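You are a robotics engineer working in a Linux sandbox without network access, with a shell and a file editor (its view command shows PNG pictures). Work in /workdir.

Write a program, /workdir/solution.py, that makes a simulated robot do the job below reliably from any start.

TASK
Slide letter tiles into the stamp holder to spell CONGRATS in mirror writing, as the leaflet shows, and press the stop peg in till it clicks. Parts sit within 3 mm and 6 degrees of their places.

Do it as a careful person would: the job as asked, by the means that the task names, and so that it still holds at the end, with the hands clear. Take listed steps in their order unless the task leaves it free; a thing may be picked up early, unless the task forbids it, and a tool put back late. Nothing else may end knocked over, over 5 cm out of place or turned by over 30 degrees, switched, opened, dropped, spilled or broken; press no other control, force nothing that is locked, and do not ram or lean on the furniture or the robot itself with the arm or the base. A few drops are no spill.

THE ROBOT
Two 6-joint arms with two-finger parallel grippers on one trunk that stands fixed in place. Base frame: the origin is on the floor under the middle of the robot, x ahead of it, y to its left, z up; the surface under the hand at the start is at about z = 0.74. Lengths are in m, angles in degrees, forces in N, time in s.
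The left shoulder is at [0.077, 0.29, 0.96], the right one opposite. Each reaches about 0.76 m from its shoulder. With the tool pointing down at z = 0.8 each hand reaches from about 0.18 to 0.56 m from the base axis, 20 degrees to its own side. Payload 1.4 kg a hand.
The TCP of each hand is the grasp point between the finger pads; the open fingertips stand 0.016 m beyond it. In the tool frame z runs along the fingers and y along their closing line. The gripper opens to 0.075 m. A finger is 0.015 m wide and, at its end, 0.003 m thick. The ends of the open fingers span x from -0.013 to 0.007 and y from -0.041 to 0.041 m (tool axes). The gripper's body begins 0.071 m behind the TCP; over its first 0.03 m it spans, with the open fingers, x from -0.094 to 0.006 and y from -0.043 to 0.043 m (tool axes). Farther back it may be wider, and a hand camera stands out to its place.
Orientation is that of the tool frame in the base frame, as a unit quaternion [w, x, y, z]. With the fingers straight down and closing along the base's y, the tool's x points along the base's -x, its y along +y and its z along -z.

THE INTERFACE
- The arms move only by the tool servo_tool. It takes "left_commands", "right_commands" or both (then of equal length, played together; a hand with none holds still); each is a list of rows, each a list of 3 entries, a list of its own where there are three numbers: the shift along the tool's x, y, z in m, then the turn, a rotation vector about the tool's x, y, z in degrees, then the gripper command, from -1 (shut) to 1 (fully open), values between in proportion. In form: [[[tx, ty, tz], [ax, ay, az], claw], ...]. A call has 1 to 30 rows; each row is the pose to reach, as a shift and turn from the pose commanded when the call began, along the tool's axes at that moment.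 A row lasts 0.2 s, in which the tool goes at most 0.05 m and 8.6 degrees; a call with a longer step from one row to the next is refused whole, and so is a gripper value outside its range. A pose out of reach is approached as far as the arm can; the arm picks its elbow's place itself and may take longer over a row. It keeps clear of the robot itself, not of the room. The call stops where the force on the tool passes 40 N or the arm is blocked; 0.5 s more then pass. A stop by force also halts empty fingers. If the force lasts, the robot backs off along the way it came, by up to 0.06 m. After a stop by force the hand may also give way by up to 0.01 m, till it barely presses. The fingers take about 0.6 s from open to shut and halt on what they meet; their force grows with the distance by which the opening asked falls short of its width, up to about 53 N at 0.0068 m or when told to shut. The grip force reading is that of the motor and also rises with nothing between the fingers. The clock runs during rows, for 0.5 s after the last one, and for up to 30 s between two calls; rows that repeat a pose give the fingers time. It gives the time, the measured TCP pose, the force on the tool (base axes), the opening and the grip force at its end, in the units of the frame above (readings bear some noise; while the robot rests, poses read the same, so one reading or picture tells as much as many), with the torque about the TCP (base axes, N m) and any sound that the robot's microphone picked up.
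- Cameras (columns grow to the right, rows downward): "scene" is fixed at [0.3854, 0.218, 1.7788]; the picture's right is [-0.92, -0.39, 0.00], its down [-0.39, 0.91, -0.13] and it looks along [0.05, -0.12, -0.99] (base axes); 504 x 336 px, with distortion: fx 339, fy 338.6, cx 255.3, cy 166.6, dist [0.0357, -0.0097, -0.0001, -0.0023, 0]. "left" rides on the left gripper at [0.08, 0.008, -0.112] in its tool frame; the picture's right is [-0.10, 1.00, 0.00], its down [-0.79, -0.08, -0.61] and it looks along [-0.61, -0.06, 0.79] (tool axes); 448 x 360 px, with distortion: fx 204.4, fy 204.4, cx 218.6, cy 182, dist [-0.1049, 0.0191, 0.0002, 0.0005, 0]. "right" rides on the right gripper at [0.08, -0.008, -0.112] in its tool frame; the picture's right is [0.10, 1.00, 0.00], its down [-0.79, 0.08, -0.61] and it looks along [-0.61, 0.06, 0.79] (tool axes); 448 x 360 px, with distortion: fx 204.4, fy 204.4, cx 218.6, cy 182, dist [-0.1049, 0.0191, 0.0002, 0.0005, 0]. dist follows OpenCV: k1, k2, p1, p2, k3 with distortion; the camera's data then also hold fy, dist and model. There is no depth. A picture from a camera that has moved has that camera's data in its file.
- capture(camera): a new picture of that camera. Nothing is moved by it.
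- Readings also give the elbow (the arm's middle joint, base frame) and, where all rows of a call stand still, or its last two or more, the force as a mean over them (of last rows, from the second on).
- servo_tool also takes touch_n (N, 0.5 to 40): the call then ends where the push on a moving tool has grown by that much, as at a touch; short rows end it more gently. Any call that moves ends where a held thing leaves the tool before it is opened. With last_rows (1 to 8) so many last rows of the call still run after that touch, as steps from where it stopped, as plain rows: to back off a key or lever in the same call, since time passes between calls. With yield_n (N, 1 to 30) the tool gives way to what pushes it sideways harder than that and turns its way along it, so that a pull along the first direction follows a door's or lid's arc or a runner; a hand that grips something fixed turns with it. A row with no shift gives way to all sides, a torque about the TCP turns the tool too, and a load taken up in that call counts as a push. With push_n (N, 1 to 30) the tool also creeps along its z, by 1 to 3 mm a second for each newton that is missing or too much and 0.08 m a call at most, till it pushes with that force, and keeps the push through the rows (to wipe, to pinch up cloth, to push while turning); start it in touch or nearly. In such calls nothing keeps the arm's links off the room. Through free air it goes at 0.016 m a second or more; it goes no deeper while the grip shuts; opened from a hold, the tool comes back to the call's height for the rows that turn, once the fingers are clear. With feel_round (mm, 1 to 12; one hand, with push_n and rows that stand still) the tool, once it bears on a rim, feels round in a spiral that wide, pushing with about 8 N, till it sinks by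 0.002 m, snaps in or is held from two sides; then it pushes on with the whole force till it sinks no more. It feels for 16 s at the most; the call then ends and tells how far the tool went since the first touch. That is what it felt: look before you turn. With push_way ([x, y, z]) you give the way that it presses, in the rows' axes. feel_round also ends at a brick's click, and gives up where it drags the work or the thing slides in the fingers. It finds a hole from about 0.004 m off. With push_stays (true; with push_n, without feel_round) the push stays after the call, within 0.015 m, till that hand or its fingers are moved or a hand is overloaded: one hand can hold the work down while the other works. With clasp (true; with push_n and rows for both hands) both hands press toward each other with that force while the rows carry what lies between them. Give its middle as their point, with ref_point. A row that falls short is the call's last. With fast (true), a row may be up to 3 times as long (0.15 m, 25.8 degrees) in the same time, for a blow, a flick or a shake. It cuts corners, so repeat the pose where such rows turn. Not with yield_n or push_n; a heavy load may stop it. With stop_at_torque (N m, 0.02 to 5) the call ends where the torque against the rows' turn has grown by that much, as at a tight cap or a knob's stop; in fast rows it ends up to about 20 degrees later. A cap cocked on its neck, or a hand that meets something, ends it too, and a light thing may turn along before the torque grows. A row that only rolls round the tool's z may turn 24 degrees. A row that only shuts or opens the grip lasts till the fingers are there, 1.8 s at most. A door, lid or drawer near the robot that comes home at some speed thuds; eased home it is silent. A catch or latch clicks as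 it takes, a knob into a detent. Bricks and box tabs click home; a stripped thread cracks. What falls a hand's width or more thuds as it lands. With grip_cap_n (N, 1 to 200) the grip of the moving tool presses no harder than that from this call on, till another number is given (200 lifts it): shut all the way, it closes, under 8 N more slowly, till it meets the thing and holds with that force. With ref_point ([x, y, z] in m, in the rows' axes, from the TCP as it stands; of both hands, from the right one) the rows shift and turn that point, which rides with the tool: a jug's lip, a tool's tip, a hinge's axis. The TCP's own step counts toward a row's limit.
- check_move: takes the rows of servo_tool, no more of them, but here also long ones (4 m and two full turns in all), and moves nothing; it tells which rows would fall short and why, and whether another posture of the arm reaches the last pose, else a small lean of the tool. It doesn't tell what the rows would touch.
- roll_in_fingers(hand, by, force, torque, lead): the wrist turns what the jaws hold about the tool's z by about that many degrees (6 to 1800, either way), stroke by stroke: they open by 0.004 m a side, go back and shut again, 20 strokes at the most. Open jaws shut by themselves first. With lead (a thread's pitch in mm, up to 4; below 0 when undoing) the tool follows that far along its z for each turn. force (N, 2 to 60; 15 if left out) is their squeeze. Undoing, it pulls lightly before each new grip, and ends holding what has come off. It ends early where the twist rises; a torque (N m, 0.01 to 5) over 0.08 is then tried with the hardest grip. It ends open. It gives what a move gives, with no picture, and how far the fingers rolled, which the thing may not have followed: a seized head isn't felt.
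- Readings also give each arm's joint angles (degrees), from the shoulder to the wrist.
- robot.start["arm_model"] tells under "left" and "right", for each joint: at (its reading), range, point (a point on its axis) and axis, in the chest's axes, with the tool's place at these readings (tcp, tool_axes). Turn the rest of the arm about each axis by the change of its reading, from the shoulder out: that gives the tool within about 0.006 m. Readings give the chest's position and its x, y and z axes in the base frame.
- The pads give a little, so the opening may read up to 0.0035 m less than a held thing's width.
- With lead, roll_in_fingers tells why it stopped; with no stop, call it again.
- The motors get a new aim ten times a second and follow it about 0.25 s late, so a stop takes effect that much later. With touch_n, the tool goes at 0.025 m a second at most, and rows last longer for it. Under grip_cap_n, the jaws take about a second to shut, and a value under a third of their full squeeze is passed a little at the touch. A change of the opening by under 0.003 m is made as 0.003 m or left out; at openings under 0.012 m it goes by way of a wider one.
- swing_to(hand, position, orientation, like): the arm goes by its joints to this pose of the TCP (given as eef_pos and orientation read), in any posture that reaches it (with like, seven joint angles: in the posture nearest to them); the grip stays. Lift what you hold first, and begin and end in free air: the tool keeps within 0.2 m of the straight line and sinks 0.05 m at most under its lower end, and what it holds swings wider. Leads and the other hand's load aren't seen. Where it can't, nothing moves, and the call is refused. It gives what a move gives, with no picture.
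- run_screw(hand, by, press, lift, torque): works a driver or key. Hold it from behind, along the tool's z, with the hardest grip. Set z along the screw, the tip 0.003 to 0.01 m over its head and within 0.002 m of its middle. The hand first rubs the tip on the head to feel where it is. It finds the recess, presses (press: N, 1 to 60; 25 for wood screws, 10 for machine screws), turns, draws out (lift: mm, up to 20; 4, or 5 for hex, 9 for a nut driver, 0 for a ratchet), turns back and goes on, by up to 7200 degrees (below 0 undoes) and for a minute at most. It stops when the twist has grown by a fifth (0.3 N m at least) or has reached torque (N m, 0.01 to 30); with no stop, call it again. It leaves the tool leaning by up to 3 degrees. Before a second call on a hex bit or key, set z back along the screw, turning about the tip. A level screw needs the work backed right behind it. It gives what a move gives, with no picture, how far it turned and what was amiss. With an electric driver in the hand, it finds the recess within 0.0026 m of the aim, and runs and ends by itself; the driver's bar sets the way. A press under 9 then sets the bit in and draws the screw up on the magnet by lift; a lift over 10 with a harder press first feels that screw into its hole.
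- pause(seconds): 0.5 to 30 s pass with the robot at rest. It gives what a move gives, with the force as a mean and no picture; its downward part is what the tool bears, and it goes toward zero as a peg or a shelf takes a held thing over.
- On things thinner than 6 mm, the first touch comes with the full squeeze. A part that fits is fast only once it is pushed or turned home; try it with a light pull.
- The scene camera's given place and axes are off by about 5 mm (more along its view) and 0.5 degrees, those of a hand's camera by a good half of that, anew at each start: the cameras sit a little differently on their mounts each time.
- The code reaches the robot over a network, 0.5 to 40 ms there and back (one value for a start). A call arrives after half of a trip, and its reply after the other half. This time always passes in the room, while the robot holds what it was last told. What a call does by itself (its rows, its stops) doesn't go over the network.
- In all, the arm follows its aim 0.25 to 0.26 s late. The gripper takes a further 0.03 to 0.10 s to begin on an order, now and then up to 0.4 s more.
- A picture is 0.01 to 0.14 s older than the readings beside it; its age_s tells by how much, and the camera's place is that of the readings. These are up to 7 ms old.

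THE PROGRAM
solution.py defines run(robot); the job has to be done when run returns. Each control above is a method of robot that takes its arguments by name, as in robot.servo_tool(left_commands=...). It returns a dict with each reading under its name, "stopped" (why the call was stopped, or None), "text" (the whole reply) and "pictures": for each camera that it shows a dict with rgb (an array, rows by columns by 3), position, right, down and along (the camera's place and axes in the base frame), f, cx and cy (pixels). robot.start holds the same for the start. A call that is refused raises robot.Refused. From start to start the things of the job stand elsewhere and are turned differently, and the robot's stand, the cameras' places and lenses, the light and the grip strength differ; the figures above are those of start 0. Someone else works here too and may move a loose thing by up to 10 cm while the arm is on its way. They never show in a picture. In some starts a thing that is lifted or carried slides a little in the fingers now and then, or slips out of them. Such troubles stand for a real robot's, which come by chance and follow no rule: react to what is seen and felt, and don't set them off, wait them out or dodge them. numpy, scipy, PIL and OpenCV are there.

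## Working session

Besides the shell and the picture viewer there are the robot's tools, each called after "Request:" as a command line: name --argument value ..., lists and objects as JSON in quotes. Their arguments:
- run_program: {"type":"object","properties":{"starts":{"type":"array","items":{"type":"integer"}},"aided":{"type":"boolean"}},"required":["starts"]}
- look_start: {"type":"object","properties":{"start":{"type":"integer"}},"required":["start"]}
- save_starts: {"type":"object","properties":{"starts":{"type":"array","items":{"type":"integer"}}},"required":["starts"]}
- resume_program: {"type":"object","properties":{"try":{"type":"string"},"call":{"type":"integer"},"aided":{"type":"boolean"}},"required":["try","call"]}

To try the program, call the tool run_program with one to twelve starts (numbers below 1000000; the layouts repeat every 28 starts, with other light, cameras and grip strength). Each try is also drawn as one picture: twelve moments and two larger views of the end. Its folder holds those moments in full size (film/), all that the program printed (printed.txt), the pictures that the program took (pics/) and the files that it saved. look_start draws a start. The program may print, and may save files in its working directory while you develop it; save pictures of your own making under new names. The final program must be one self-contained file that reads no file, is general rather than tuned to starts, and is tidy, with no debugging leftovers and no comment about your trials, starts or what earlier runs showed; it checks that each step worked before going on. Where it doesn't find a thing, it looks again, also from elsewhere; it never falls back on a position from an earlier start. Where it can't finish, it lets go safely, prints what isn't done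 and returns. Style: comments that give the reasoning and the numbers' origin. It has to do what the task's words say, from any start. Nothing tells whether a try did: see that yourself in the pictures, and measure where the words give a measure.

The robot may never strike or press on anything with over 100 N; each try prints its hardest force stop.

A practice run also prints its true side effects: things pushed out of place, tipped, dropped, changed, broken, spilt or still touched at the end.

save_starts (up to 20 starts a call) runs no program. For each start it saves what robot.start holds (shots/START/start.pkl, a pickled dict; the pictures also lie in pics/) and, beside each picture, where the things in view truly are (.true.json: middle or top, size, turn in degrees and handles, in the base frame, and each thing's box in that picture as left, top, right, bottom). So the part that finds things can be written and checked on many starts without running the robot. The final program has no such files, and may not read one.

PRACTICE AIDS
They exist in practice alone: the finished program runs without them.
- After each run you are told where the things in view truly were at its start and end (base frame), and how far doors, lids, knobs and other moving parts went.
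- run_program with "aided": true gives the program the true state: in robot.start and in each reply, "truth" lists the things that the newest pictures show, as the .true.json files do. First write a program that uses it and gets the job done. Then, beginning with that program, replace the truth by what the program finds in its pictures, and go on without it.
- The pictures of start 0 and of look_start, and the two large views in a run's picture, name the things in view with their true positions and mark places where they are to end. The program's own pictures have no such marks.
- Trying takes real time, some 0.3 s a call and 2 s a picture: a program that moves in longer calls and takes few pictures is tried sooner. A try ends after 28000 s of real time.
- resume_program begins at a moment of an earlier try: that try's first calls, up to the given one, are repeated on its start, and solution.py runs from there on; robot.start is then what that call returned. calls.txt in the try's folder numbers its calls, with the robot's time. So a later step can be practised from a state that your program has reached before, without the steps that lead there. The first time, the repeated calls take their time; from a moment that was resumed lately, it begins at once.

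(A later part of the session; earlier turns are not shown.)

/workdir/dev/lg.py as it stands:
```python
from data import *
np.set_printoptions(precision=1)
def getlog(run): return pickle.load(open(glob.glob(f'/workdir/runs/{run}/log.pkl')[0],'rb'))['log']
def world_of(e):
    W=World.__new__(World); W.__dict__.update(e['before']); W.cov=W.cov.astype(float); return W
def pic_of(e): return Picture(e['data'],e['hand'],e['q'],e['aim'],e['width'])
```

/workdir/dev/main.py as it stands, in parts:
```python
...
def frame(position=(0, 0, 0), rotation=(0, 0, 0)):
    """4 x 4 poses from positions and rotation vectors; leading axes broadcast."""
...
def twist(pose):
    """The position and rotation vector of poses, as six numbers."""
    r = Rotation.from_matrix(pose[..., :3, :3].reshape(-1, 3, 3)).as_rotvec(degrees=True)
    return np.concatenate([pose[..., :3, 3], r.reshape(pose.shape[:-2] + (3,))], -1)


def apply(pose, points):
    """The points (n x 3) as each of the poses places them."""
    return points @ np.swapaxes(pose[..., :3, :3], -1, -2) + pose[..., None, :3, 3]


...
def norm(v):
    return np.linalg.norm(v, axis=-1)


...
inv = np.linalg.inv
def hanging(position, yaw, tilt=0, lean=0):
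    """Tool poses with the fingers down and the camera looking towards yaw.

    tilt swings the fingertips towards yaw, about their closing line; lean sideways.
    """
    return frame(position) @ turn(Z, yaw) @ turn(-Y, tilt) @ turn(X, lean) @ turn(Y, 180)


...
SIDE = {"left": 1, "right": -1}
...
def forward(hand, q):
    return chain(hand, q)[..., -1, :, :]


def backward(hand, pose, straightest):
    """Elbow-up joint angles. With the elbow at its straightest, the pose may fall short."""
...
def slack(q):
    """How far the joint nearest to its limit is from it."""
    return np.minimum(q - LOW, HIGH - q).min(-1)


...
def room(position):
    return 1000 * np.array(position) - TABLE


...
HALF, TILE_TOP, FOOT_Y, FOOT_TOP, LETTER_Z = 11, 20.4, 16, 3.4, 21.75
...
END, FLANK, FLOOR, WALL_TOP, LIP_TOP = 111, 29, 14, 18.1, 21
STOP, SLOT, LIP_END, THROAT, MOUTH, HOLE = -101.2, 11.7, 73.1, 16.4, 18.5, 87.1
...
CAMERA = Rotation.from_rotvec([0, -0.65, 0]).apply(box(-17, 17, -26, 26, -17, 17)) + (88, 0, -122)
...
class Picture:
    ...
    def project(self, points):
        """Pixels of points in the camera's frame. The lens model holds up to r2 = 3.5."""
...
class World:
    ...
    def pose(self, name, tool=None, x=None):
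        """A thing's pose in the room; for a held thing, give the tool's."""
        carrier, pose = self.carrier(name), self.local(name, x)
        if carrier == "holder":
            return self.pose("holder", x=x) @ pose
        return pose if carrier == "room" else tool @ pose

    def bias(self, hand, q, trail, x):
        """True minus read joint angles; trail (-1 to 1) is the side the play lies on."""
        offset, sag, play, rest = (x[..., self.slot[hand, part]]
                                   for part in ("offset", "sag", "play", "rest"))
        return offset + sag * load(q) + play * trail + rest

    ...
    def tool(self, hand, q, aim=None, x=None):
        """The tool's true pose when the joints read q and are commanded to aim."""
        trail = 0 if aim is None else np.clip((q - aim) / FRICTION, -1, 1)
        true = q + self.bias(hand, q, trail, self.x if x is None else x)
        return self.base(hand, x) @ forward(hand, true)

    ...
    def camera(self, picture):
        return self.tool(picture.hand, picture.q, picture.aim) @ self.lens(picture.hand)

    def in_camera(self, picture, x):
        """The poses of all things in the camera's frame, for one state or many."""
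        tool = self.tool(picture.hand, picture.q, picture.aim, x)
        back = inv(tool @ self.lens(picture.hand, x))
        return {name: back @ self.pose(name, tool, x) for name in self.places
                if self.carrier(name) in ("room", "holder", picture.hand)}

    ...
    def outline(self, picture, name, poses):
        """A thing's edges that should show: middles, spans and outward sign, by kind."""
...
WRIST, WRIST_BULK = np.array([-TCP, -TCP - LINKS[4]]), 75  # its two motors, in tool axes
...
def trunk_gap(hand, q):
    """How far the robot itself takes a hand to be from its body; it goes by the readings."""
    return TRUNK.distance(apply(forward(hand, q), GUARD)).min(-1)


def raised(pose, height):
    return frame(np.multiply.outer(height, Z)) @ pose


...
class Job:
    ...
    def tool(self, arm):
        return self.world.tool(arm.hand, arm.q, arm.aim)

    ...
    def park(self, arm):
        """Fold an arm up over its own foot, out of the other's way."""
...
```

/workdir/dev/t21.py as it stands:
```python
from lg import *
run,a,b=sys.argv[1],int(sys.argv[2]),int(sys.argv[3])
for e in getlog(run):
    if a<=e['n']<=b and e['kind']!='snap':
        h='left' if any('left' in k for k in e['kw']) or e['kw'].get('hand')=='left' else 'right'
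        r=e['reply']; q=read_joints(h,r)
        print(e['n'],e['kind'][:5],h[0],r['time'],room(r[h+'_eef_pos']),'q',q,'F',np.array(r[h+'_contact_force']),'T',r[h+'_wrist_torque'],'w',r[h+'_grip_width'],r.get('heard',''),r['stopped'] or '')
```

View /workdir/dev/m.png

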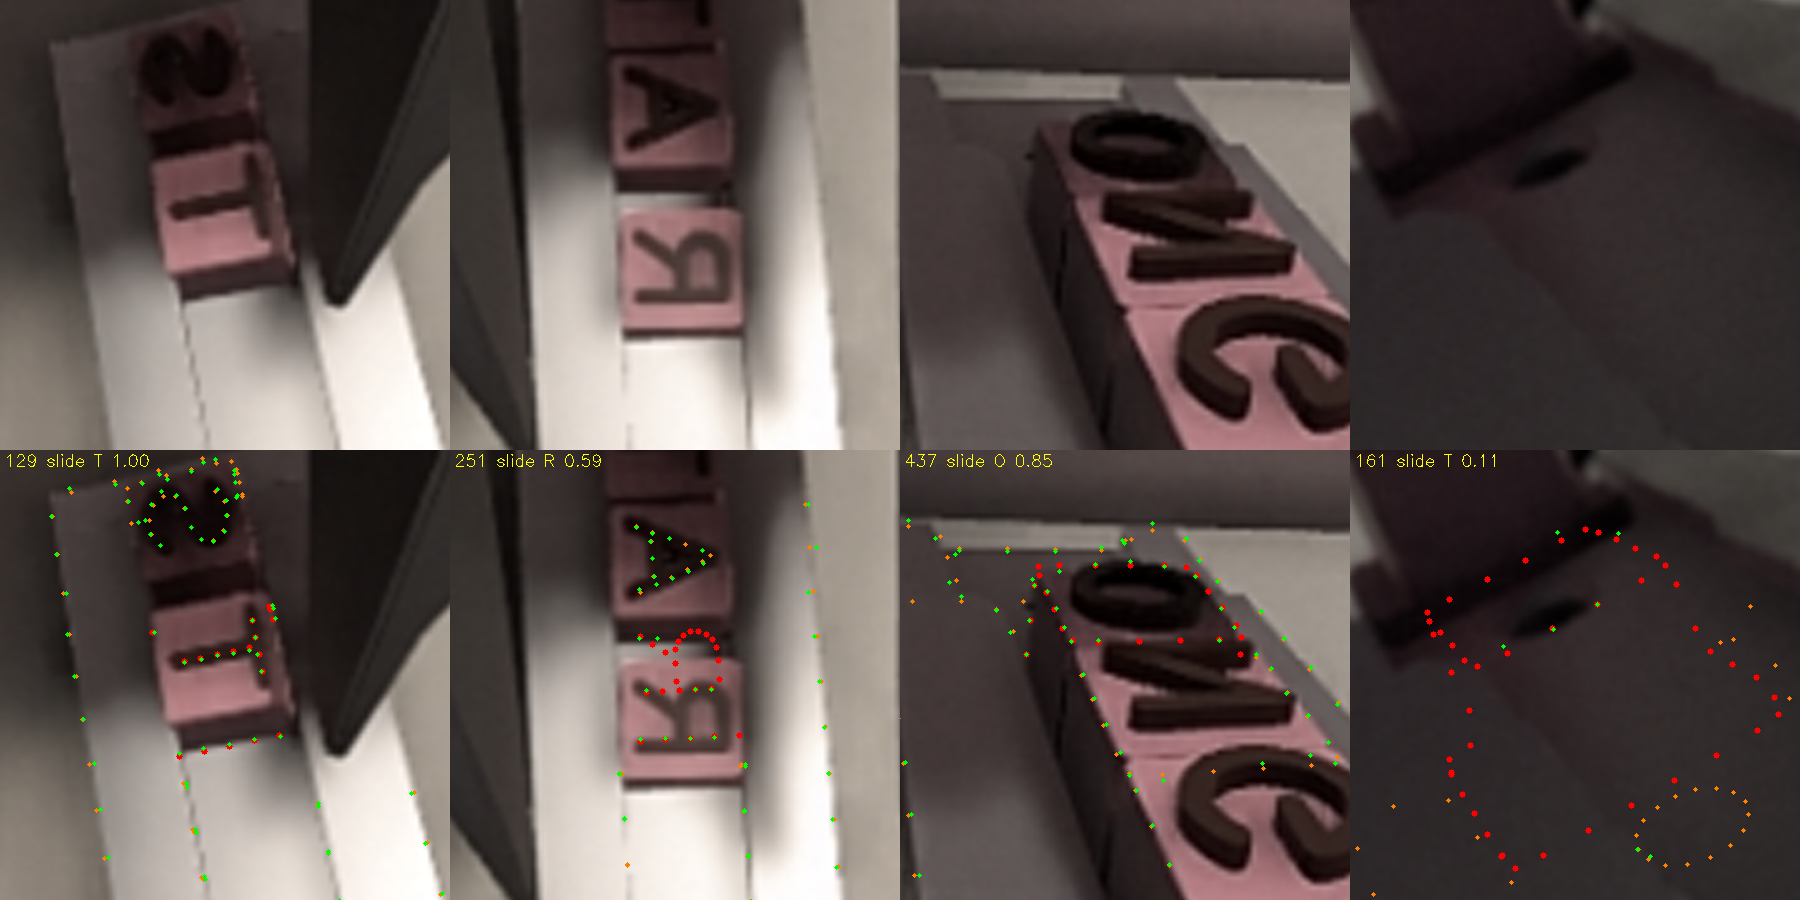

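```bash
cd /workdir/dev && python - <<'EOF'
from lg import *
last=None
for e in getlog('019_start7'):
    if e['kind']=='snap' and 'holder' in e['T']:
        h=e['T']['holder']; k=(tuple(h[0][:2]),h[1])
        W=world_of(e)
        if k!=last or 150<e['n']<170: print(e['n'],e['where'],e['name'],h[0][:2],h[1],twist(W.pose('holder'))[[0,1,5]] if 'holder' in W.places else '')
        last=k
EOF
python t21.py 019_start7 45 64;python t21.py 019_start7 150 162; grep -A14 "== seat \['T'\]" ../runs/019_start7/trace.txt | cut -c1-200 | head -30
```

```text
6 survey None [627.  96.] -31.0 
69 draw_holder None [590.  90.] -31.0 [580.6  90.8 -30.2]
154 seat T [590.  90.] -31.0 [583.   91.6 -30.9]
156 seat T [590.  90.] -31.0 [583.   91.5 -30.9]
159 let_go T [590.  90.] -31.0 [583.   91.2 -30.9]
161 slide T [590.  90.] -31.0 [583.   91.4 -30.8]
165 recover None [590.  90.] -31.0 [583.   91.4 -30.8]
226 draw_holder None [553.  94.] -30.0 [542.1  95.7 -29.6]
45 servo l 100.7 [621.9  90.   65.9] q [-19.7  64.2  49.4  33.6   5.6  10.2] F [-3.3  1.1  0.2] T [0.02, -0.05, 0.05] w 0.0744  
46 servo l 102.8 [617.9  94.2  27.8] q [-19.4  67.2  52.   29.5   5.9  10.6] F [-1.5  1.3  0.7] T [0.05, 0.07, 0.03] w 0.0744  
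48 servo l 103.9 [622.8  92.   31.2] q [-19.4  67.4  51.2  29.    6.2  11.1] F [-4.3  1.4  1.2] T [0.02, 0.04, 0.09] w 0.0744  
50 servo l 105.2 [622.2  91.   31. ] q [-19.4  67.4  51.2  29.    6.5  11.1] F [-4.4  2.   0.6] T [-0.04, 0.18, 0.09] w 0.058  
51 servo l 106.2 [620.7  87.8  32.1] q [-19.8  64.3  58.2  22.4   6.2  10.3] F [ 9.4 -0.6  2.4] T [-0.19, 0.54, -0.08] w 0.058  
52 servo l 107.1 [619.2  86.6  33.4] q [-20.1  62.   63.4  17.3   5.5  10.4] F [12.2 -1.2 -1.2] T [-0.09, 0.5, -0.2] w 0.058  
53 servo l 108.0 [609.8  84.8  33.1] q [-20.9  60.1  67.   15.8   4.3   9.4] F [12.9 -0.7 -2.8] T [-0.27, 0.13, -0.13] w 0.058  
54 servo l 109.0 [601.9  83.4  32.6] q [-21.4  59.4  68.1  16.7   3.8   8.7] F [12.5 -0.4 -3.4] T [-0.31, -0.12, 0.08] w 0.058  
55 servo l 109.9 [592.7  82.2  32.7] q [-21.8  58.5  69.1  18.    3.7   8.1] F [12.4 -0.9 -3.3] T [-0.31, -0.17, 0.25] w 0.058  
56 servo l 110.8 [588.8  82.2  32.4] q [-21.9  58.2  69.5  18.6   3.8   8.1] F [12.1 -1.3 -4.3] T [-0.22, -0.16, 0.37] w 0.058  
57 servo l 111.8 [586.4  81.9  32.2] q [-21.9  58.1  69.5  19.2   4.2   8.3] F [11.4 -1.2 -4.2] T [-0.31, -0.29, 0.29] w 0.058  
58 servo l 112.7 [582.7  81.2  32.1] q [-22.   57.7  70.2  19.4   4.5   8.3] F [11.5  0.2 -3.4] T [-0.28, -0.21, 0.31] w 0.058  
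59 servo l 113.6 [582.2  81.2  31.9] q [-22.1  57.7  70.2  19.5   4.5   8.4] F [ 9.1  1.1 -3.9] T [-0.31, -0.32, 0.33] w 0.058  
60 servo l 114.5 [581.6  81.2  31.8] q [-22.1  57.7  70.2  19.6   4.6   8.4] F [ 8.9  0.1 -0.8] T [-0.17, 0.03, 0.17] w 0.058  
61 servo l 115.5 [581.6  81.1  31.9] q [-22.1  57.7  70.2  19.6   4.6   8.4] F [10.7  0.2 -4.2] T [-0.34, -0.29, 0.36] w 0.058  
62 servo l 116.4 [581.1  81.   31.8] q [-22.1  57.7  70.2  19.7   4.7   8.5] F [ 8.5  1.3 -3. ] T [-0.34, -0.32, 0.43] w 0.058  
63 servo l 117.3 [580.5  80.7  31.7] q [-22.1  57.6  70.3  19.8   4.7   8.5] F [ 7.2  2.3 -3.9] T [-0.32, -0.36, 0.45] w 0.058  
64 servo l 118.3 [580.5  80.6  31.8] q [-22.1  57.7  70.2  19.8   4.7   8.5] F [ 8.5  1.6 -4.1] T [-0.25, -0.22, 0.33] w 0.058  
151 servo l 226.5 [670.7  33.2  56.1] q [-22.6  74.2  38.2  21.4   5.7   6.6] F [-9.6  3.4  0.9] T [0.0, 0.02, -0.02] w 0.021  
152 servo l 227.4 [672.5  34.8  56.8] q [-22.5  74.4  37.8  21.5   5.4   6.4] F [-5.4  0.9  1.2] T [0.05, 0.03, -0.08] w 0.021  
153 servo l 228.3 [673.1  34.5  57.4] q [-22.5  74.4  37.8  21.3   5.3   5.7] F [-9.2  3.5  0.4] T [0.02, 0.02, -0.05] w 0.021  
155 servo l 230.0 [671.3  29.1  47.8] q [-22.9  75.1  38.7  19.3   5.9   6.6] F [1.  0.4 3.4] T [0.02, 0.11, 0.05] w 0.021  
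157 servo l 231.2 [671.3  29.2  47.5] q [-22.9  75.1  38.8  19.3   6.    6.9] F [0.9 0.1 0.8] T [0.01, 0.02, 0.04] w 0.038  
158 servo l 232.8 [673.5  33.7  74.6] q [-22.5  73.1  36.7  23.4   5.8   6.8] F [-1.6 -0.5 -2.1] T [-0.02, -0.05, -0.06] w 0.038  
160 servo l 238.6 [704.   19.2  68.8] q [-25.8  79.2  31.3  14.6  -3.2  23.7] F [-9.   4.5  2.2] T [-0.09, -0.04, 0.02] w 0.054  
162 servo l 239.6 [706.1  18.4  72.6] q [-25.7  79.6  30.2  14.9  -3.2  23.7] F [-8.3  4.5  1.1] T [-0.07, -0.06, -0.01] w 0.054  
== seat ['T'] at call 146
 148 seat l T w21.0 share 0.89 h 0.89 est [108.6  -3.9  58.4   0.3  -1.9  -1.1] true [107.9  -2.8] z58 yaw-1 tilt1 F [-6.6  3.3  1. ] strain [ 0.2  1.  -0.5  0.5 -0.5 -0.6]
 150 seat l T w21.0 share 0.86 h 0.89 est [103.   -3.9  21.8  -0.    1.   -0.7] true [102.6  -3.7] z21 yaw-1 tilt1 F [-6.2  2.5  0.5] strain [ 0.3  1.7 -1.1 -1.1 -0.9 -0.9]
 154 seat l T w21.0 share 0.86 h 0.89 est [104.9   0.6  23.9  -0.1  -0.2   1. ] true [104.4   0.9] z24 yaw1 tilt0 F [-9.2  3.5  0.4] strain [ 0.4  1.5 -0.7 -1.  -0.8 -0.7]
 156 seat l T w21.0 share 0.78 h 0.81 est [105.6   0.2  14.    0.2  -2.    0.2] true [104.4   0.9] z14 yaw0 tilt0 F [1.  0.4 3.4] strain [-0.1  1.8  0.6 -0.2  0.8  0.9]
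 159 let_go l T w38.0 share 0.95 h 0.82 est [105.4   0.3  14.    0.    0.   -0.3] true [104.4   0.9] z14 yaw0 tilt0 F [-1.6 -0.5 -2.1] strain [ 0.1 -2.5 -1.1  1.  -0.7 -0.6]
== slide ['T'] at call 159
 161 slide l T w54.0 share 0.11 h 0.13 est [105.4   0.3  14.    0.    0.   -0.3] true [104.4   0.9] z14 yaw0 tilt0 F [-9.   4.5  2.2] strain [ 0.2  2.1 -2.2  1.4  0.   0.5]
!! trouble holder is not where it should be
== recover [] at call 161
 165 recover l  w54.0  F [-2.7  0.7  0. ] strain [-0.   0.1 -0.7  0.3 -0.   0. ]
== survey [] at call 165
   wall 17.4 [70.7 70.7  0. ] 601.4924334117495 second 6.8 holder [70.  71.8 78. ] missing set()
== draw_holder [] at call 204
 208 clasp l holder w74.4 share 0.94 h 0.94 est [0. 0. 0. 0. 0. 0.] true [0. 0.] z0 yaw0 tilt0 F [-5.9  2.3  0.5] strain [-0.2  0.9 -0.7  0.6  0.5  0.5]
```

```bash
cd /workdir/dev && cat > full.py <<'EOF'
from lg import *
import cv2
# whole pictures with the believed edges (before the update)
ims=[]
for a in sys.argv[1:]:
    if '_' in a: L={e['n']:e for e in getlog(a) if e['kind']=='snap'}; continue
    e=L[int(a)]; W=world_of(e); P=pic_of(e); poses=W.in_camera(P,W.x)
    im=cv2.resize((255*(np.asarray(e['data']['rgb'])[...,::-1]/255.)**0.6).astype(np.uint8),None,fx=2,fy=2,interpolation=cv2.INTER_CUBIC)
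    for n in poses:
        for kind,pts,sp in W.outline(P,n,poses):
            for u in P.project(apply(poses[n],pts)): cv2.circle(im,tuple(np.round(2*u+.5).astype(int)),1,(0,255,0),-1)
    im=im[::-1,::-1].copy(); cv2.putText(im,a,(4,20),0,0.7,(0,255,255),2); ims.append(im)
if len(ims)%2: ims.append(ims[0]*0)
cv2.imwrite('m.png',np.vstack([np.hstack(ims[i:i+2]) for i in range(0,len(ims),2)]))
EOF
python full.py 019_start7 159 161 165 121; python - <<'EOF'
from lg import *
for e in getlog('019_start7'):
    if e['kind']=='snap' and e['n'] in (159,161,165):
        W=world_of(e); t=W.tool('left',e['q'],e['aim']); print(e['n'],e['q'],e['q']+W.bias('left',e['q'],0,W.x),t[:3,3],t[:3,2]*100, [W.x[W.slot['left',p]] for p in ('base','offset','sag')])
EOF
```

```text
159 [-22.5  73.1  36.7  23.4   5.8   6.8] [-21.9  73.9  37.8  25.6   6.4   6.6] [668.9  42.7  61.6] [ 59.7 -35.5 -71.9] [array([ 4. , -0.9, -1.9,  0.1, -1.2,  0. ]), array([ 0.5,  0.1,  0.9,  1.7,  0.7, -0.2]), array([0. , 0. , 0. , 0.5, 0.9, 0. ])]
161 [-25.8  79.2  31.3  14.6  -3.2  23.7] [-25.3  80.1  32.5  16.9  -2.4  23.4] [701.   26.   57.2] [ 73.1 -29.3 -61.6] [array([ 4. , -0.9, -1.8,  0.1, -1.3,  0. ]), array([ 0.5,  0.2,  0.9,  1.7,  0.7, -0.2]), array([0. , 0. , 0. , 0.5, 0.8, 0. ])]
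165 [-25.9  77.2  29.   17.   -3.2  23.6] [-25.4  78.1  30.1  19.3  -2.5  23.4] [705.8  24.   89.1] [ 74.8 -29.9 -59.2] [array([ 4. , -0.9, -1.8,  0.1, -1.3,  0. ]), array([ 0.5,  0.2,  0.9,  1.7,  0.7, -0.2]), array([0. , 0. , 0. , 0.5, 0.8, 0. ])]
```

View /workdir/dev/m.png

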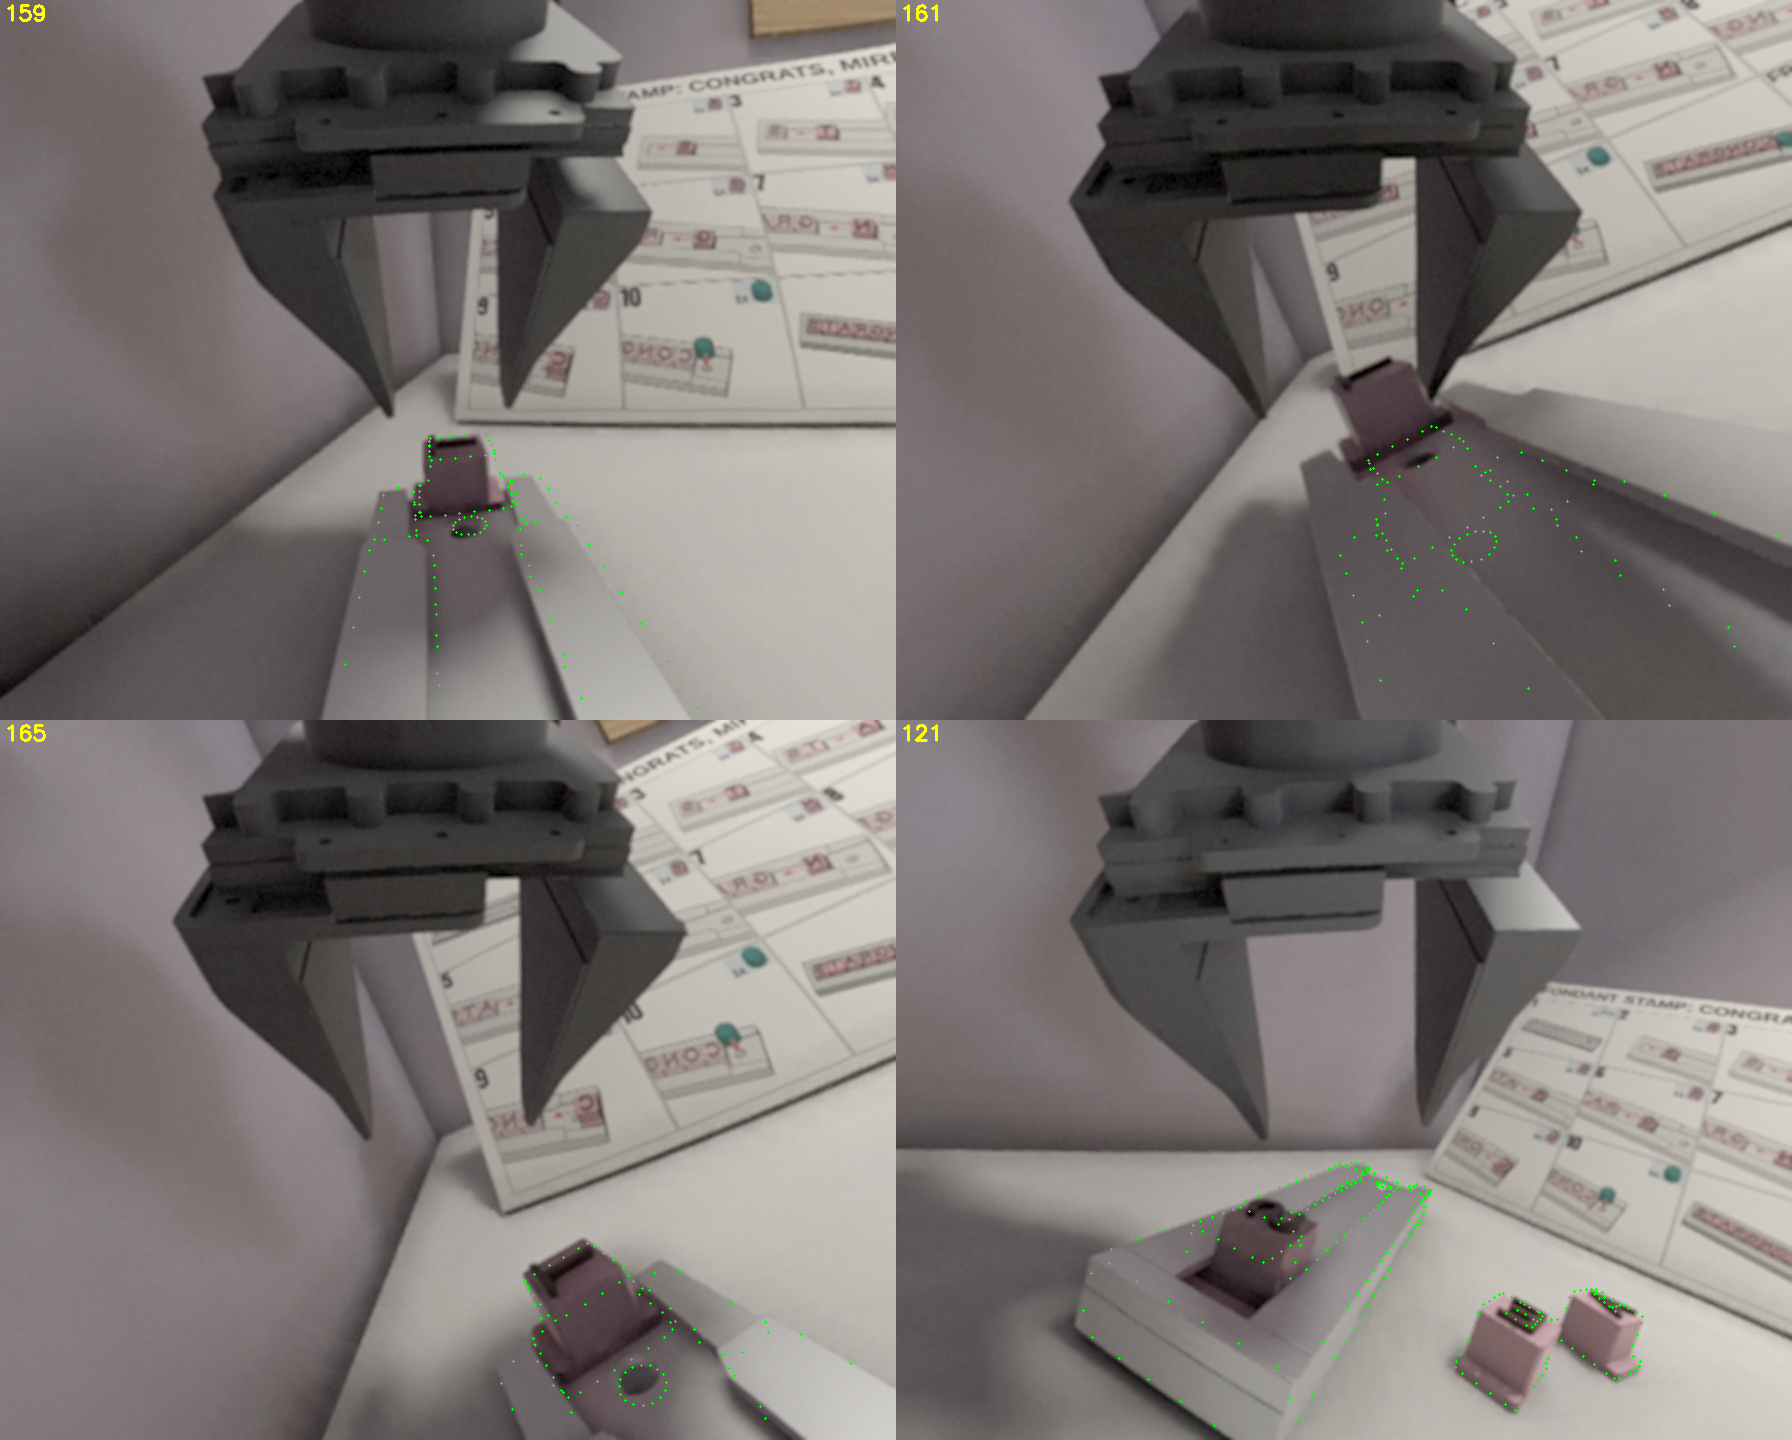

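```bash
cd /workdir/dev && python - <<'EOF'
from lg import *
L=getlog('019_start7')
for e in L:
    if e['kind']=='snap' and e['n'] in (159,161,165):
        W=world_of(e); d=e['data']; c=forward('left',e['q'])@W.mounts['left']
        print(e['n'],room(d['position']),c[:3,3],np.array(d['along'])*100,c[:3,2]*100,{k:v for k,v in d.items() if k not in('rgb','position','right','down','along')})
        t=W.tool('left',e['q'],e['aim']); H=inv(W.pose('holder'))@t
        print('  cam corners in holder',apply(H,CAMERA)[np.argsort(apply(H,CAMERA)[:,2])[:4]].tolist(),'wrist',apply(H,WRIST))
    if e['n'] in (160,): print(e['reply']['text']); print(np.array([[*r[0],*r[1]] for r in e['kw']['left_commands']])*[1e3,1e3,1e3,1,1,1])
EOF
```

```text
159 [560.6 110.7  91.9] [560.7 110.6  91.5] [ 81.9 -56.6  -9.3] [ 81.9 -56.7  -9.2] {'f': 204.4, 'cx': 218.6, 'cy': 182.0, 'fy': 204.4, 'dist': array([-0.1,  0. ,  0. ,  0. ,  0. ]), 'model': 'radial', 'age_s': 0.101}
  cam corners in holder [[-35.43269614344493, -22.658231802185046, 68.57161810381167], [-35.07326071142114, 29.338504061405295, 69.03016548655808], [-69.03674709822053, -22.471535101049597, 73.74200530117236], [-68.67731166619674, 29.52520076254074, 74.20055268391877]] wrist [[ 14.7   1.7 211.8]
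 [-36.7   1.6 265. ]]
time: 238.6
left_eef_pos: [0.704, 0.0192, 0.8088]
left_orientation: [0.46, 0.359, 0.812, 0.017]
left_contact_force: [-9.0, 4.5, 2.2]
left_wrist_torque: [-0.09, -0.04, 0.02]
left_grip_width: 0.054
left_gripper_force: 0.0
left_joint angles: [25.8, 79.2, 0.0, 31.3, 14.6, 93.2, -23.7]
left_elbow: [0.3121, 0.179, 1.009]
right_eef_pos: [0.3009, -0.3427, 1.1252]
right_orientation: [0.262, 0.087, 0.961, -0.024]
right_contact_force: [-0.3, 0.4, -0.1]
right_wrist_torque: [0.01, -0.04, -0.02]
right_grip_width: 0.0
right_gripper_force: 42.4
right_joint angles: [-10.0, -15.2, 0.0, 85.2, 79.5, 90.2, 0.3]
right_elbow: [0.0119, -0.2909, 1.2152]
left joints allow a turn about the tool's z of: [90.0, -140.0]
chest position: [0.0001, -0.0002, 0.9599]
chest axes: [[1.0, 0.0, 0.0], [0.0, 1.0, 0.0], [0.0, 0.0, 1.0]]
[[ -3.1  -1.8  -2.7   0.8  -0.    0.7]
 [ 11.3 -12.8  -4.5  -0.    0.1   2.6]
 [ 17.9 -21.4 -11.6  -0.4  -0.1   3.6]
 [ 24.6 -30.  -18.8  -0.7  -0.4   4.6]
 [ 31.3 -38.6 -26.   -1.1  -0.7   5.5]
 [ 37.9 -47.2 -33.2  -1.4  -1.    6.4]
 [ 44.6 -55.8 -40.4  -1.7  -1.3   7.3]
 [ 51.2 -64.5 -47.7  -2.1  -1.7   8.2]
 [ 57.8 -73.1 -54.9  -2.4  -2.1   9.1]
 [ 64.5 -81.8 -62.3  -2.7  -2.4  10. ]
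 [ 71.1 -90.4 -69.6  -3.   -2.8  10.8]
 [ 84.1 -80.3 -46.6  -2.1  -0.1  11.4]
 [ 77.4 -72.5 -38.   -2.5  -0.4  12.3]
 [ 70.8 -64.8 -29.4  -2.8  -0.7  13.1]
 [ 64.2 -57.  -20.8  -3.2  -0.9  13.9]
 [ 57.6 -49.3 -12.2  -3.6  -1.2  14.7]
 [ 51.1 -41.6  -3.6  -3.9  -1.4  15.6]
 [ 44.6 -33.9   4.9  -4.3  -1.6  16.4]
 [ 38.1 -26.3  13.4  -4.7  -1.9  17.3]
 [ 31.6 -18.6  21.8  -5.1  -2.1  18.1]
 [ 25.3 -11.   30.2  -5.5  -2.3  18.9]
 [ 19.   -3.4  38.5  -5.9  -2.6  19.8]
 [ 13.    4.1  46.5  -6.3  -2.8  20.6]
 [ 23.3   0.5  53.   -6.7  -2.4  20. ]
 [ 23.3   0.5  53.   -6.7  -2.4  20. ]]
161 [597.7 106.7  76.7] [598.1 106.7  76.3] [ 76.  -64.9  -2.9] [ 75.9 -65.   -2.8] {'f': 204.4, 'cx': 218.6, 'cy': 182.0, 'fy': 204.4, 'dist': array([-0.1,  0. ,  0. ,  0. ,  0. ]), 'model': 'radial', 'age_s': 0.115}
  cam corners in holder [[-1.0496368847646238, -0.2912088542175466, 44.13557812562895], [-34.769788169471894, 3.5185079741624277, 46.24210489356045], [5.536156722899904, 48.04756262037644, 62.13531409269864], [-28.183994561807367, 51.85727944875641, 64.24184086063013]] wrist [[ 32.4 -31.5 190.8]
 [-25.1 -40.6 236.4]]
165 [601.8 102.8 106.5] [602.  102.6 105.8] [ 75.9 -65.1   0.5] [ 75.8 -65.2   0.5] {'f': 204.4, 'cx': 218.6, 'cy': 182.0, 'fy': 204.4, 'dist': array([-0.1,  0. ,  0. ,  0. ,  0. ]), 'model': 'radial', 'age_s': 0.112}
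  cam corners in holder [[4.61794033288939, 0.34640087020476606, 71.9089373166549], [-29.15371550556449, 4.120451788961974, 73.01880289034028], [10.616639261392805, 48.624840108939125, 90.27215914282166], [-23.155016577061076, 52.39889102769634, 91.38202471650703]] wrist [[ 33.7 -31.4 219.4]
 [-25.2 -40.7 263.2]]
```

```bash
cd /workdir/dev && python - <<'EOF'
from lg import *
from scipy.optimize import least_squares
L={e['n']:e for e in getlog('019_start7') if e['kind']=='snap'}
e=L[161]; W=world_of(e); P=pic_of(e)
def px(u,v): return np.array([447.5-(u-896)/2,359.5-v/2])
H=W.pose('holder'); T=W.pose('T')
pts=np.array([apply(H,np.array([[HOLE,0,FLOOR]]))[0],apply(H,np.array([[END,FLANK,WALL_TOP]]))[0],apply(H,np.array([[END,MOUTH,WALL_TOP]]))[0],apply(T,np.array([[-11,11,TILE_TOP]]))[0],apply(T,np.array([[-11,16,0.3]]))[0],apply(T,np.array([[-11,-16,0.3]]))[0],apply(H,np.array([[END,-FLANK,WALL_TOP]]))[0],apply(H,np.array([[LIP_END,-FLANK,LIP_TOP]]))[0]])
obs=np.array([px(1420,460),px(1301,464),px(1333,452),px(1336,392),px(1357,473),px(1450,421),px(1465,382),px(1548,389)])
C=W.camera(P)
print(P.project(apply(inv(C),pts))-obs)
f=lambda v:np.append((P.project(apply(inv(frame(v[:3])@C@frame(rotation=v[3:])),pts))-obs).ravel(),v/50)
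r=least_squares(f,np.zeros(6)); print(r.x,r.fun)
EOF
```

```text
[[-26.9 -43. ]
 [-18.1 -41.5]
 [-19.2 -38.3]
 [-25.3 -45.9]
 [-22.3 -46.1]
 [-30.8 -40. ]
 [-23.7 -33.7]
 [-29.4 -43.2]]
[ -6.8   4.9 -15.8   2.8  -1.7  -1.6] [-0.1  1.9  2.  -0.2  1.6  1.7 -2.5 -2.5  1.6 -1.1 -4.9 -0.2 -0.8  0.3  2.8  0.3 -0.1  0.1 -0.3  0.1 -0.  -0. ]
```

```bash
cd /workdir/dev && grep -A22 "== take \['G'\] at call 2[23]" ../runs/019_start18/trace.txt | cut -c1-220 | head -40; python t21.py 019_start18 232 258; cat t9.py; cat lay3.py
```

```text
== take ['G'] at call 232
== drag ['G'] at call 232
 234 drag r G w54.1 share 1.00 h 0.61 est [355.4 -59.2   0.    0.    0.  -80.8] true [354.4 -57.7] z0 yaw-80 tilt0 F [ 1.3  1.  -0.7] strain [-0.2 -0.6  0.  -0.2 -0.3  0.2]
  call 235 servo_tool ["right hand out of reach, approached as far as the arm can: row 1 (row 1: the arm would meet the robot's body; short by 0.011 m and 2.0 degrees)"]
  call 237 servo_tool ["right hand out of reach, approached as far as the arm can: row 1 (row 1: the arm would meet the robot's body; short by 0.006 m and 2.0 degrees)"]
  call 243 servo_tool ["right hand out of reach, approached as far as the arm can: row 1 (row 1: the arm would meet the robot's body; short by 0.003 m and 1.0 degrees)"]
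 251 drag r G w54.4 share 0.96 h 0.79 est [356.7 -59.    0.    0.    0.  -81.4] true [354.4 -57.7] z0 yaw-80 tilt0 F [-0.5  0.5 -1.9] strain [ 0.5  4.7  2.2 -4.2 -0.2  0.7]
== take ['G'] at call 251
== drag ['G'] at call 251
  call 255 servo_tool ["left hand out of reach, approached as far as the arm can: row 4 (row 4: the arm would meet the robot's body; short by 0.008 m and 1.0 degrees)"]
 257 drag l G w54.1 share 0.00 h 1.00 est [356.8 -58.4   0.    0.    0.  -81.4] true [354.4 -57.7] z0 yaw-80 tilt0 F [ 0.3  0.1 -0.2] strain [-0.   0.   0.2 -0.2 -0.   0.1]
!! trouble G is not where it should be
== recover [] at call 257
 261 recover l  w54.1  F [-0.1  0.2  0.1] strain [ 0.1  0.  -0.1  0.  -0.   0. ]
== search ['G'] at call 261
 263 search l G w54.1 share 0.98 h 0.72 est [355.1 -58.1   0.    0.    0.  -80.4] true [354.4 -57.7] z0 yaw-80 tilt0 F [-1.7  2.5 -0.8] strain [ 0.1  0.2 -0.6  0.7 -0.5  0.7]
 264 search l G w54.1 share 0.98 h 0.76 est [355.  -58.5   0.    0.    0.  -80.5] true [354.4 -57.7] z0 yaw-80 tilt0 F [-1.7  2.5 -0.8] strain [ 0.1  0.2 -0.6  0.7 -0.5  0.7]
== take ['G'] at call 264
== drag ['G'] at call 264
!! trouble G is out of reach
== recover [] at call 264
 268 recover l  w54.1  F [-0.1  0.1  0. ] strain [-0.1  0.  -0.   0.1 -0.  -0.1]
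== take ['G'] at call 268
233 servo r 370.1 [ 176.8 -201.    69. ] q [ 23.3  25.2 130.3  50.9 -10.7  18.3] F [ 1.3  1.  -0.7] T [-0.02, 0.05, 0.02] w 0.0541  
235 servo r 371.6 [ 176.7 -201.    69. ] q [ 23.3  25.3 130.3  50.9 -10.8  18.3] F [0.  0.4 0.1] T [-0.01, 0.02, 0.0] w 0.0  
237 servo r 372.3 [ 176.8 -201.    69. ] q [ 23.3  25.3 130.3  50.9 -10.8  18.3] F [-1.   0.8 -0.9] T [-0.03, 0.02, 0.03] w 0.0  
239 servo r 373.3 [ 176.6 -200.8   69. ] q [ 23.4  25.2 130.3  50.9 -10.7  18.3] F [ 0.6 -0.2 -1. ] T [-0.01, 0.03, 0.04] w 0.0  
240 servo r 374.2 [ 176.6 -200.7   68.9] q [ 23.4  25.3 130.3  50.9 -10.8  18.4] F [ 1.2  0.3 -0.4] T [0.0, 0.09, 0.06] w 0.0  
241 servo r 375.1 [ 176.3 -200.5   68.8] q [ 23.6  25.3 130.3  50.9 -10.7  18.3] F [-0.2  1.1  0.1] T [0.01, 0.01, -0.03] w 0.0  
242 servo r 376.1 [ 177.  -200.5   68.4] q [ 23.5  25.3 130.3  50.8 -10.8  18.4] F [-0.6 -0.7  1. ] T [-0.02, 0.06, 0.0] w 0.0  
243 servo r 376.8 [ 177.1 -200.4   68.3] q [ 23.5  25.3 130.3  50.7 -10.8  18.4] F [-0.1 -0.3  0.9] T [-0.02, -0.01, 0.01] w 0.0  
245 servo r 377.8 [ 177.5 -200.2   67.9] q [ 23.5  25.3 130.3  50.6 -10.8  18.4] F [1.2 0.9 0.3] T [-0.01, 0.07, 0.01] w 0.0  
246 servo r 378.7 [ 177.4 -200.2   67.9] q [ 23.5  25.3 130.3  50.6 -10.8  18.4] F [ 1.  -0.7 -1.2] T [-0.01, 0.04, 0.05] w 0.0  
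247 servo r 381.7 [ 192.6 -197.7   57.7] q [ 22.4  25.8 130.   46.7 -10.7  17.9] F [-0.1  0.   1.2] T [-0.05, 0.03, -0.05] w 0.0  
248 servo r 383.6 [ 224.5 -196.8   56.6] q [ 20.4  29.1 123.3  48.8  -9.6  15.4] F [-3.4  0.3  0. ] T [0.02, 0.04, -0.07] w 0.0  
249 servo r 385.6 [ 239.6 -196.3  131. ] q [ 19.3  16.6 117.7  62.4  -9.6  14.3] F [-0.5  0.8 -1.9] T [0.0, -0.01, -0.04] w 0.0  
250 servo r 386.7 [ 239.6 -196.4  131.1] q [ 19.3  16.6 117.7  62.5  -9.6  14.2] F [-0.5  0.5 -1.9] T [-0.02, -0.04, -0.05] w 0.0544  
252 servo r 391.4 [ 294.  -347.9  419.3] q [-14.6 -14.6  76.7  84.1  -5.2  -3. ] F [-0.8 -0.3 -2.4] T [0.07, -0.04, 0.02] w 0.0544  
253 swing r 392.3 [ 295.5 -340.4  386.2] q [-10.6 -14.9  84.3  81.4  -1.6  -1.4] F [ 0.9 -1.6  2.3] T [0.03, 0.04, 0.06] w 0.0544  
254 servo l 398.8 [ 202.7 -108.2  121. ] q [-58.5  34.   93.   44.   17.8 -75.1] F [-1.9  4.  -0.9] T [0.0, -0.09, -0.07] w 0.0541  
255 servo l 400.2 [ 191.3 -164.6   90.3] q [-62.1  50.1  73.6  50.9  21.4 -80. ] F [-2.   4.3  0.5] T [-0.03, -0.1, -0.04] w 0.0541  
256 swing l 400.9 [ 191.6 -164.9   91.5] q [-62.1  50.1  73.4  51.1  21.4 -80.1] F [ 0.3  0.1 -0.2] T [0.03, 0.02, 0.0] w 0.0541  
258 servo l 402.0 [ 191.7 -164.8   91.5] q [-62.1  50.1  73.4  51.1  21.4 -80.1] F [0.7 0.1 0.8] T [-0.01, 0.02, 0.0] w 0.0541  
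from data import *
import lay,json
from t3 import start_of
WALLS={1:617,4:754,7:609,8:661,10:665,13:657,16:765,18:715,20:829,22:669,9:666,12:623}
def true_world(s):
    W=World(start_of(f'start{s}')); T=truths(lay.truth(s).values())
    for n,p in T.items(): W.put(n,p,flat(1,1))
    P=Planner(W); P.wall=(np.array([1,1,0])/2**.5,WALLS.get(s,2000)); return W,T,P
if __name__=='__main__':
  PU,PC=pushers()
  for s in map(int,sys.argv[1:]) if sys.argv[1:] else range(28):
    W,T,P=true_world(s); out=[]; t0=time.time()
    for i,n in enumerate([*WORD,'peg']):
        if n not in T: continue
        G,c=grips(n); pick={h:P.cost(h,T[n]@G,NARROW,[n])+c for h in SIDE}; seat={h:P.seating(h,n,G).min(0) for h in SIDE}
        d=min((pick[h]+seat[h]).min() for h in SIDE); pk=min(pick[h].min() for h in SIDE); st=min((seat[h]+c).min() for h in SIDE)
        o=n+(' %.0f'%d if np.isfinite(d) else ' via' if np.isfinite(pk) else ' FAR')+('' if np.isfinite(st) else ' NOSEAT')
        if n!='peg':
            P.vacated.append(T[n][:3,3]); W.put(n,frame((PLACES[n],0,FLOOR)),flat(1,1),'holder')
            if i in (0,7):
                pc=min((PC+np.max([P.cost(h,T['holder']@frame((x,0,FLOOR))@PU,0,[n,'holder']) for x in (SET_X+RUN_UP,PLACES[n])],0)).min() for h in SIDE); o+=' push %.1f'%pc
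        out.append(o)
    print(s,' | '.join(out))
from data import *
import lay, cv2, json
def topdown(s,cell=3):
    st=pickle.load(open(f'/workdir/shots/{s}/start.pkl','rb')); d=st['pictures']['scene']
    P=Picture(d,'left',np.zeros(6),np.zeros(6),0); cam=told(d)
    xs=np.arange(1000,0,-cell); ys=np.arange(650,-650,-cell)
    sp=np.stack(np.meshgrid(xs,ys,[0.],indexing='ij'),-1)[:,:,0]
    px=P.project(apply(inv(cam),sp)).astype(np.float32)
    im=cv2.remap(np.asarray(d['rgb'],np.uint8)[...,::-1].copy(),px[...,0],px[...,1],cv2.INTER_LINEAR)
    T=truths(lay.truth(s).values())
    f=lambda p:(int((650-p[1])/cell),int((1000-p[0])/cell))
    for n,p in T.items():
        if n=='holder':
            c=apply(p,level([(-END,-FLANK),(END,-FLANK),(END,FLANK),(-END,FLANK)],0)); cv2.polylines(im,[np.array([f(a) for a in c])],True,(0,255,0),1); cv2.circle(im,f(apply(p,np.array([[100,0,0.]]))[0]),4,(0,0,255),-1)
        else: cv2.circle(im,f(p[:3,3]),4,(255,0,0),1)
    for y in (300,-300): cv2.circle(im,f((60,y)),4,(0,255,255),-1)
    cv2.putText(im,str(s),(4,16),0,0.6,(0,255,255),2)
    return im
if __name__=='__main__':
    ims=[topdown(int(s)) for s in sys.argv[1:]]
    cv2.imwrite('m.png',np.vstack([np.hstack(ims[i:i+4]) for i in range(0,len(ims),4)]))
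```

```bash
cd /workdir/dev && ls ../runs/019_start18/film | head -20; python - <<'EOF'
from PIL import Image
im=Image.open('/workdir/runs/019_start18/film.png'); print(im.size)
EOF
```

```text
00_0s.png
01_28s.png
02_45s.png
03_72s.png
04_97s.png
05_130s.png
06_153s.png
07_197s.png
08_236s.png
09_296s.png
10_350s.png
11_431s.png
(1280, 1000)
```

```bash
cd /workdir/dev && grep -l check_move *.py; ls ../runs | tr '\n' ' '; for f in $(grep -l check_move *.py); do echo "--- $f"; cat $f | head -60; done
```

```text
main.py
002_start1 004_start8 005_start8 006_start8 007_start0 007_start24 007_start27 007_start5 008_start8 009_start8 010_start8 011_start8 012_start1 012_start4 012_start7 012_start8 013_start10 013_start13 013_start16 013_start18 013_start20 013_start22 014_start1 015_start12 015_start2 015_start9 016_start12 017_start12 017_start16 017_start22 017_start9 018_start1 018_start12 018_start16 018_start2 018_start22 018_start9 019_start1 019_start12 019_start18 019_start22 019_start7 019_start9 --- main.py
"""Set CONGRATS in mirror writing in the stamp holder and lock it with the stop peg.

The arms are soft and read their pose wrongly by degrees, while a tile fits the holder
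with under 2 mm to spare. So one Kalman filter (World) learns the arms' errors and the
things' places together from the hand cameras, and every step is aimed, and afterwards
checked, by a picture.

Lengths are in mm and angles in degrees. The room frame is the base frame, but with
z counted from the table top.
"""
import contextlib
import itertools

import cv2
import numpy as np
from scipy import ndimage
from scipy.spatial import ConvexHull
from scipy.spatial.transform import Rotation

# ---------------------------------------------------------------------------- poses

X, Y, Z = np.eye(3)
TABLE = 740 * Z


def frame(position=(0, 0, 0), rotation=(0, 0, 0)):
    """4 x 4 poses from positions and rotation vectors; leading axes broadcast."""
    p, r = np.broadcast_arrays(np.asarray(position, float), np.asarray(rotation, float))
    pose = np.zeros(p.shape[:-1] + (4, 4))
    turned = Rotation.from_rotvec(np.radians(r.reshape(-1, 3))).as_matrix()
    pose[..., :3, :3] = turned.reshape(p.shape + (3,))
    pose[..., :3, 3] = p
    pose[..., 3, 3] = 1
    return pose


def turn(axis, angle):
    return frame(rotation=np.multiply.outer(angle, axis))


def twist(pose):
    """The position and rotation vector of poses, as six numbers."""
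    r = Rotation.from_matrix(pose[..., :3, :3].reshape(-1, 3, 3)).as_rotvec(degrees=True)
    return np.concatenate([pose[..., :3, 3], r.reshape(pose.shape[:-2] + (3,))], -1)


def apply(pose, points):
    """The points (n x 3) as each of the poses places them."""
    return points @ np.swapaxes(pose[..., :3, :3], -1, -2) + pose[..., None, :3, 3]


def heading(pose):
    return np.degrees(np.arctan2(pose[..., 1, 0], pose[..., 0, 0]))


def norm(v):
    return np.linalg.norm(v, axis=-1)


def unit(v):
```

```bash
cd /workdir/runs && grep -c check_move */calls.txt | grep -v ':0'; ls 014_start1; head -c 1500 014_start1/printed.txt; head -5 014_start1/calls.txt | cut -c1-300
```

```text
005_start8/calls.txt:2
016_start12/calls.txt:86
calls.txt
film
film.png
log.pkl
pics
printed.txt
solution.py
trace.txt
1 1.3 s swing_to
2 2.0 s swing_to
3 4.2 s servo_tool
4 4.2 s capture
5 8.1 s servo_tool
```

```bash
cd /workdir/runs && ls 016_start12; tail -45 016_start12/solution.py; head -c 2500 016_start12/printed.txt; sed -n 1,12p 016_start12/trace.txt | cut -c1-600
```

```text
calls.txt
film
film.png
log.pkl
pics
printed.txt
solution.py
        self.snap(arm)
        K = np.array([1.4, 1.4, 1.4, 0.5, 0.175, 0.175])
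        for force in (3, 6, 10, 15, 20, 25, 30, 35):
            point = world.local("peg")
            J = (self.tool(arm) @ point)[:3, :3] @ jacobian(arm.hand, arm.q, point)[:3]
            torque = -J[2] * force * 1e-3 * 57.3
            aim = arm.q + torque / K + arm.lead(arm.q, np.clip(torque / K, -1, 1))
            arm.send(np.vstack([np.linspace(arm.aim, aim, 4)[1:], aim, aim]))
            world.loosen(name, (0.3, 0.3, 1, 1, 1, 0))
            self.snap(arm)
            print(force, arm.reply[arm.hand + "_mean force"], arm.reply[arm.hand + "_wrist_torque"], [k for k in arm.reply if not k.startswith(("left", "right", "chest", "head", "t"))])
        self.glide(arm, self.tool(arm))
        arm.grip(OPEN)
        world.put(name, frame((HOLE, 0, FLOOR - PIN)), (0.2, 0.2, 3, 0, 0, 0), "holder")
        self.glide(arm, raised(self.tool(arm), 30))
        self.snap(arm)

    def run(self):
        self.survey()
        self.search("peg")
        self.take("peg")
        self.lock()


def run(robot):
    Job(robot).run()

import pickle,re
def run(robot):
    J=Job(robot); out=[]
    for h in SIDE: J.park(J.arms[h])
    arm=J.arms['right']
    for y in (-380,-300,-200,-100,0,100):
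      for z in (22,70):
        for yaw,tilt in ((0,0),(90,0),(-90,0),(45,0),(90,-25),(0,-25),(0,20),(140,0),(140,20)):
            xs=np.arange(330,100,-10.)
            P=hanging(np.c_[xs,0*xs+y,0*xs+z],yaw,tilt); q=backward('right',P,21)
            ok=(slack(q)>0)&(norm(forward('right',q)[:,:3,3]-P[:,:3,3])<1)
            if not ok[0]: continue
            n=np.argmin(ok) if not ok.all() else len(ok); P=P[:n]; q=q[:n]
            pre=forward('right',np.linspace(arm.aim,backward('right',raised(P[0],100),21),6)[1:])
            st=twist(inv(forward('right',arm.aim))@np.concatenate([pre,P]))
            r=robot.check_move(right_commands=[[(s[:3]/1000).tolist(),s[3:].tolist(),0.] for s in st])
            out.append(dict(y=y,z=z,yaw=yaw,tilt=tilt,P=P,r={k:v for k,v in r.items() if k!='pictures'}))
    pickle.dump(out,open('log.pkl','wb'))sed: can't read 016_start12/trace.txt: No such file or directory
```

```bash
cd /workdir && cat dev/main.py > solution.py && cat >> solution.py <<'EOF'

import pickle,re
def run(robot):
    J=Job(robot); out=[]; rng=np.random.default_rng(1)
    for h in SIDE: J.park(J.arms[h])
    while len(out)<900:
        h=rng.choice(['left','right']); arm=J.arms[h]
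        y,z,yaw,tilt,lean=rng.uniform((-400,15,-180,-45,-45),(400,110,180,60,45))
        xs=np.arange(330,100,-10.)-rng.uniform(0,10)
        P=hanging(np.c_[xs,0*xs+y,0*xs+z],yaw,tilt,lean); q=backward(h,P,21)
        ok=(slack(q)>0)&(norm(forward(h,q)[:,:3,3]-P[:,:3,3])<1)
        if not ok[:4].all(): continue
        n=np.argmin(ok) if not ok.all() else len(ok); P=P[:n]; q=q[:n]
        if trunk_gap(h,q).min()>45: continue
        pre=forward(h,np.linspace(arm.aim,backward(h,raised(P[0],100),21),6)[1:])
        st=twist(inv(forward(h,arm.aim))@np.concatenate([pre,P]))
        try: r=robot.check_move(**{h+'_commands':[[(s[:3]/1000).tolist(),s[3:].tolist(),0.] for s in st]})
        except robot.Refused as e: continue
        out.append(dict(h=h,a=(y,z,yaw,tilt,lean),P=P,q=q,r={k:v for k,v in r.items() if k!='pictures'}))
    pickle.dump(out,open('log.pkl','wb'))
EOF
```

```text
(no output)
```

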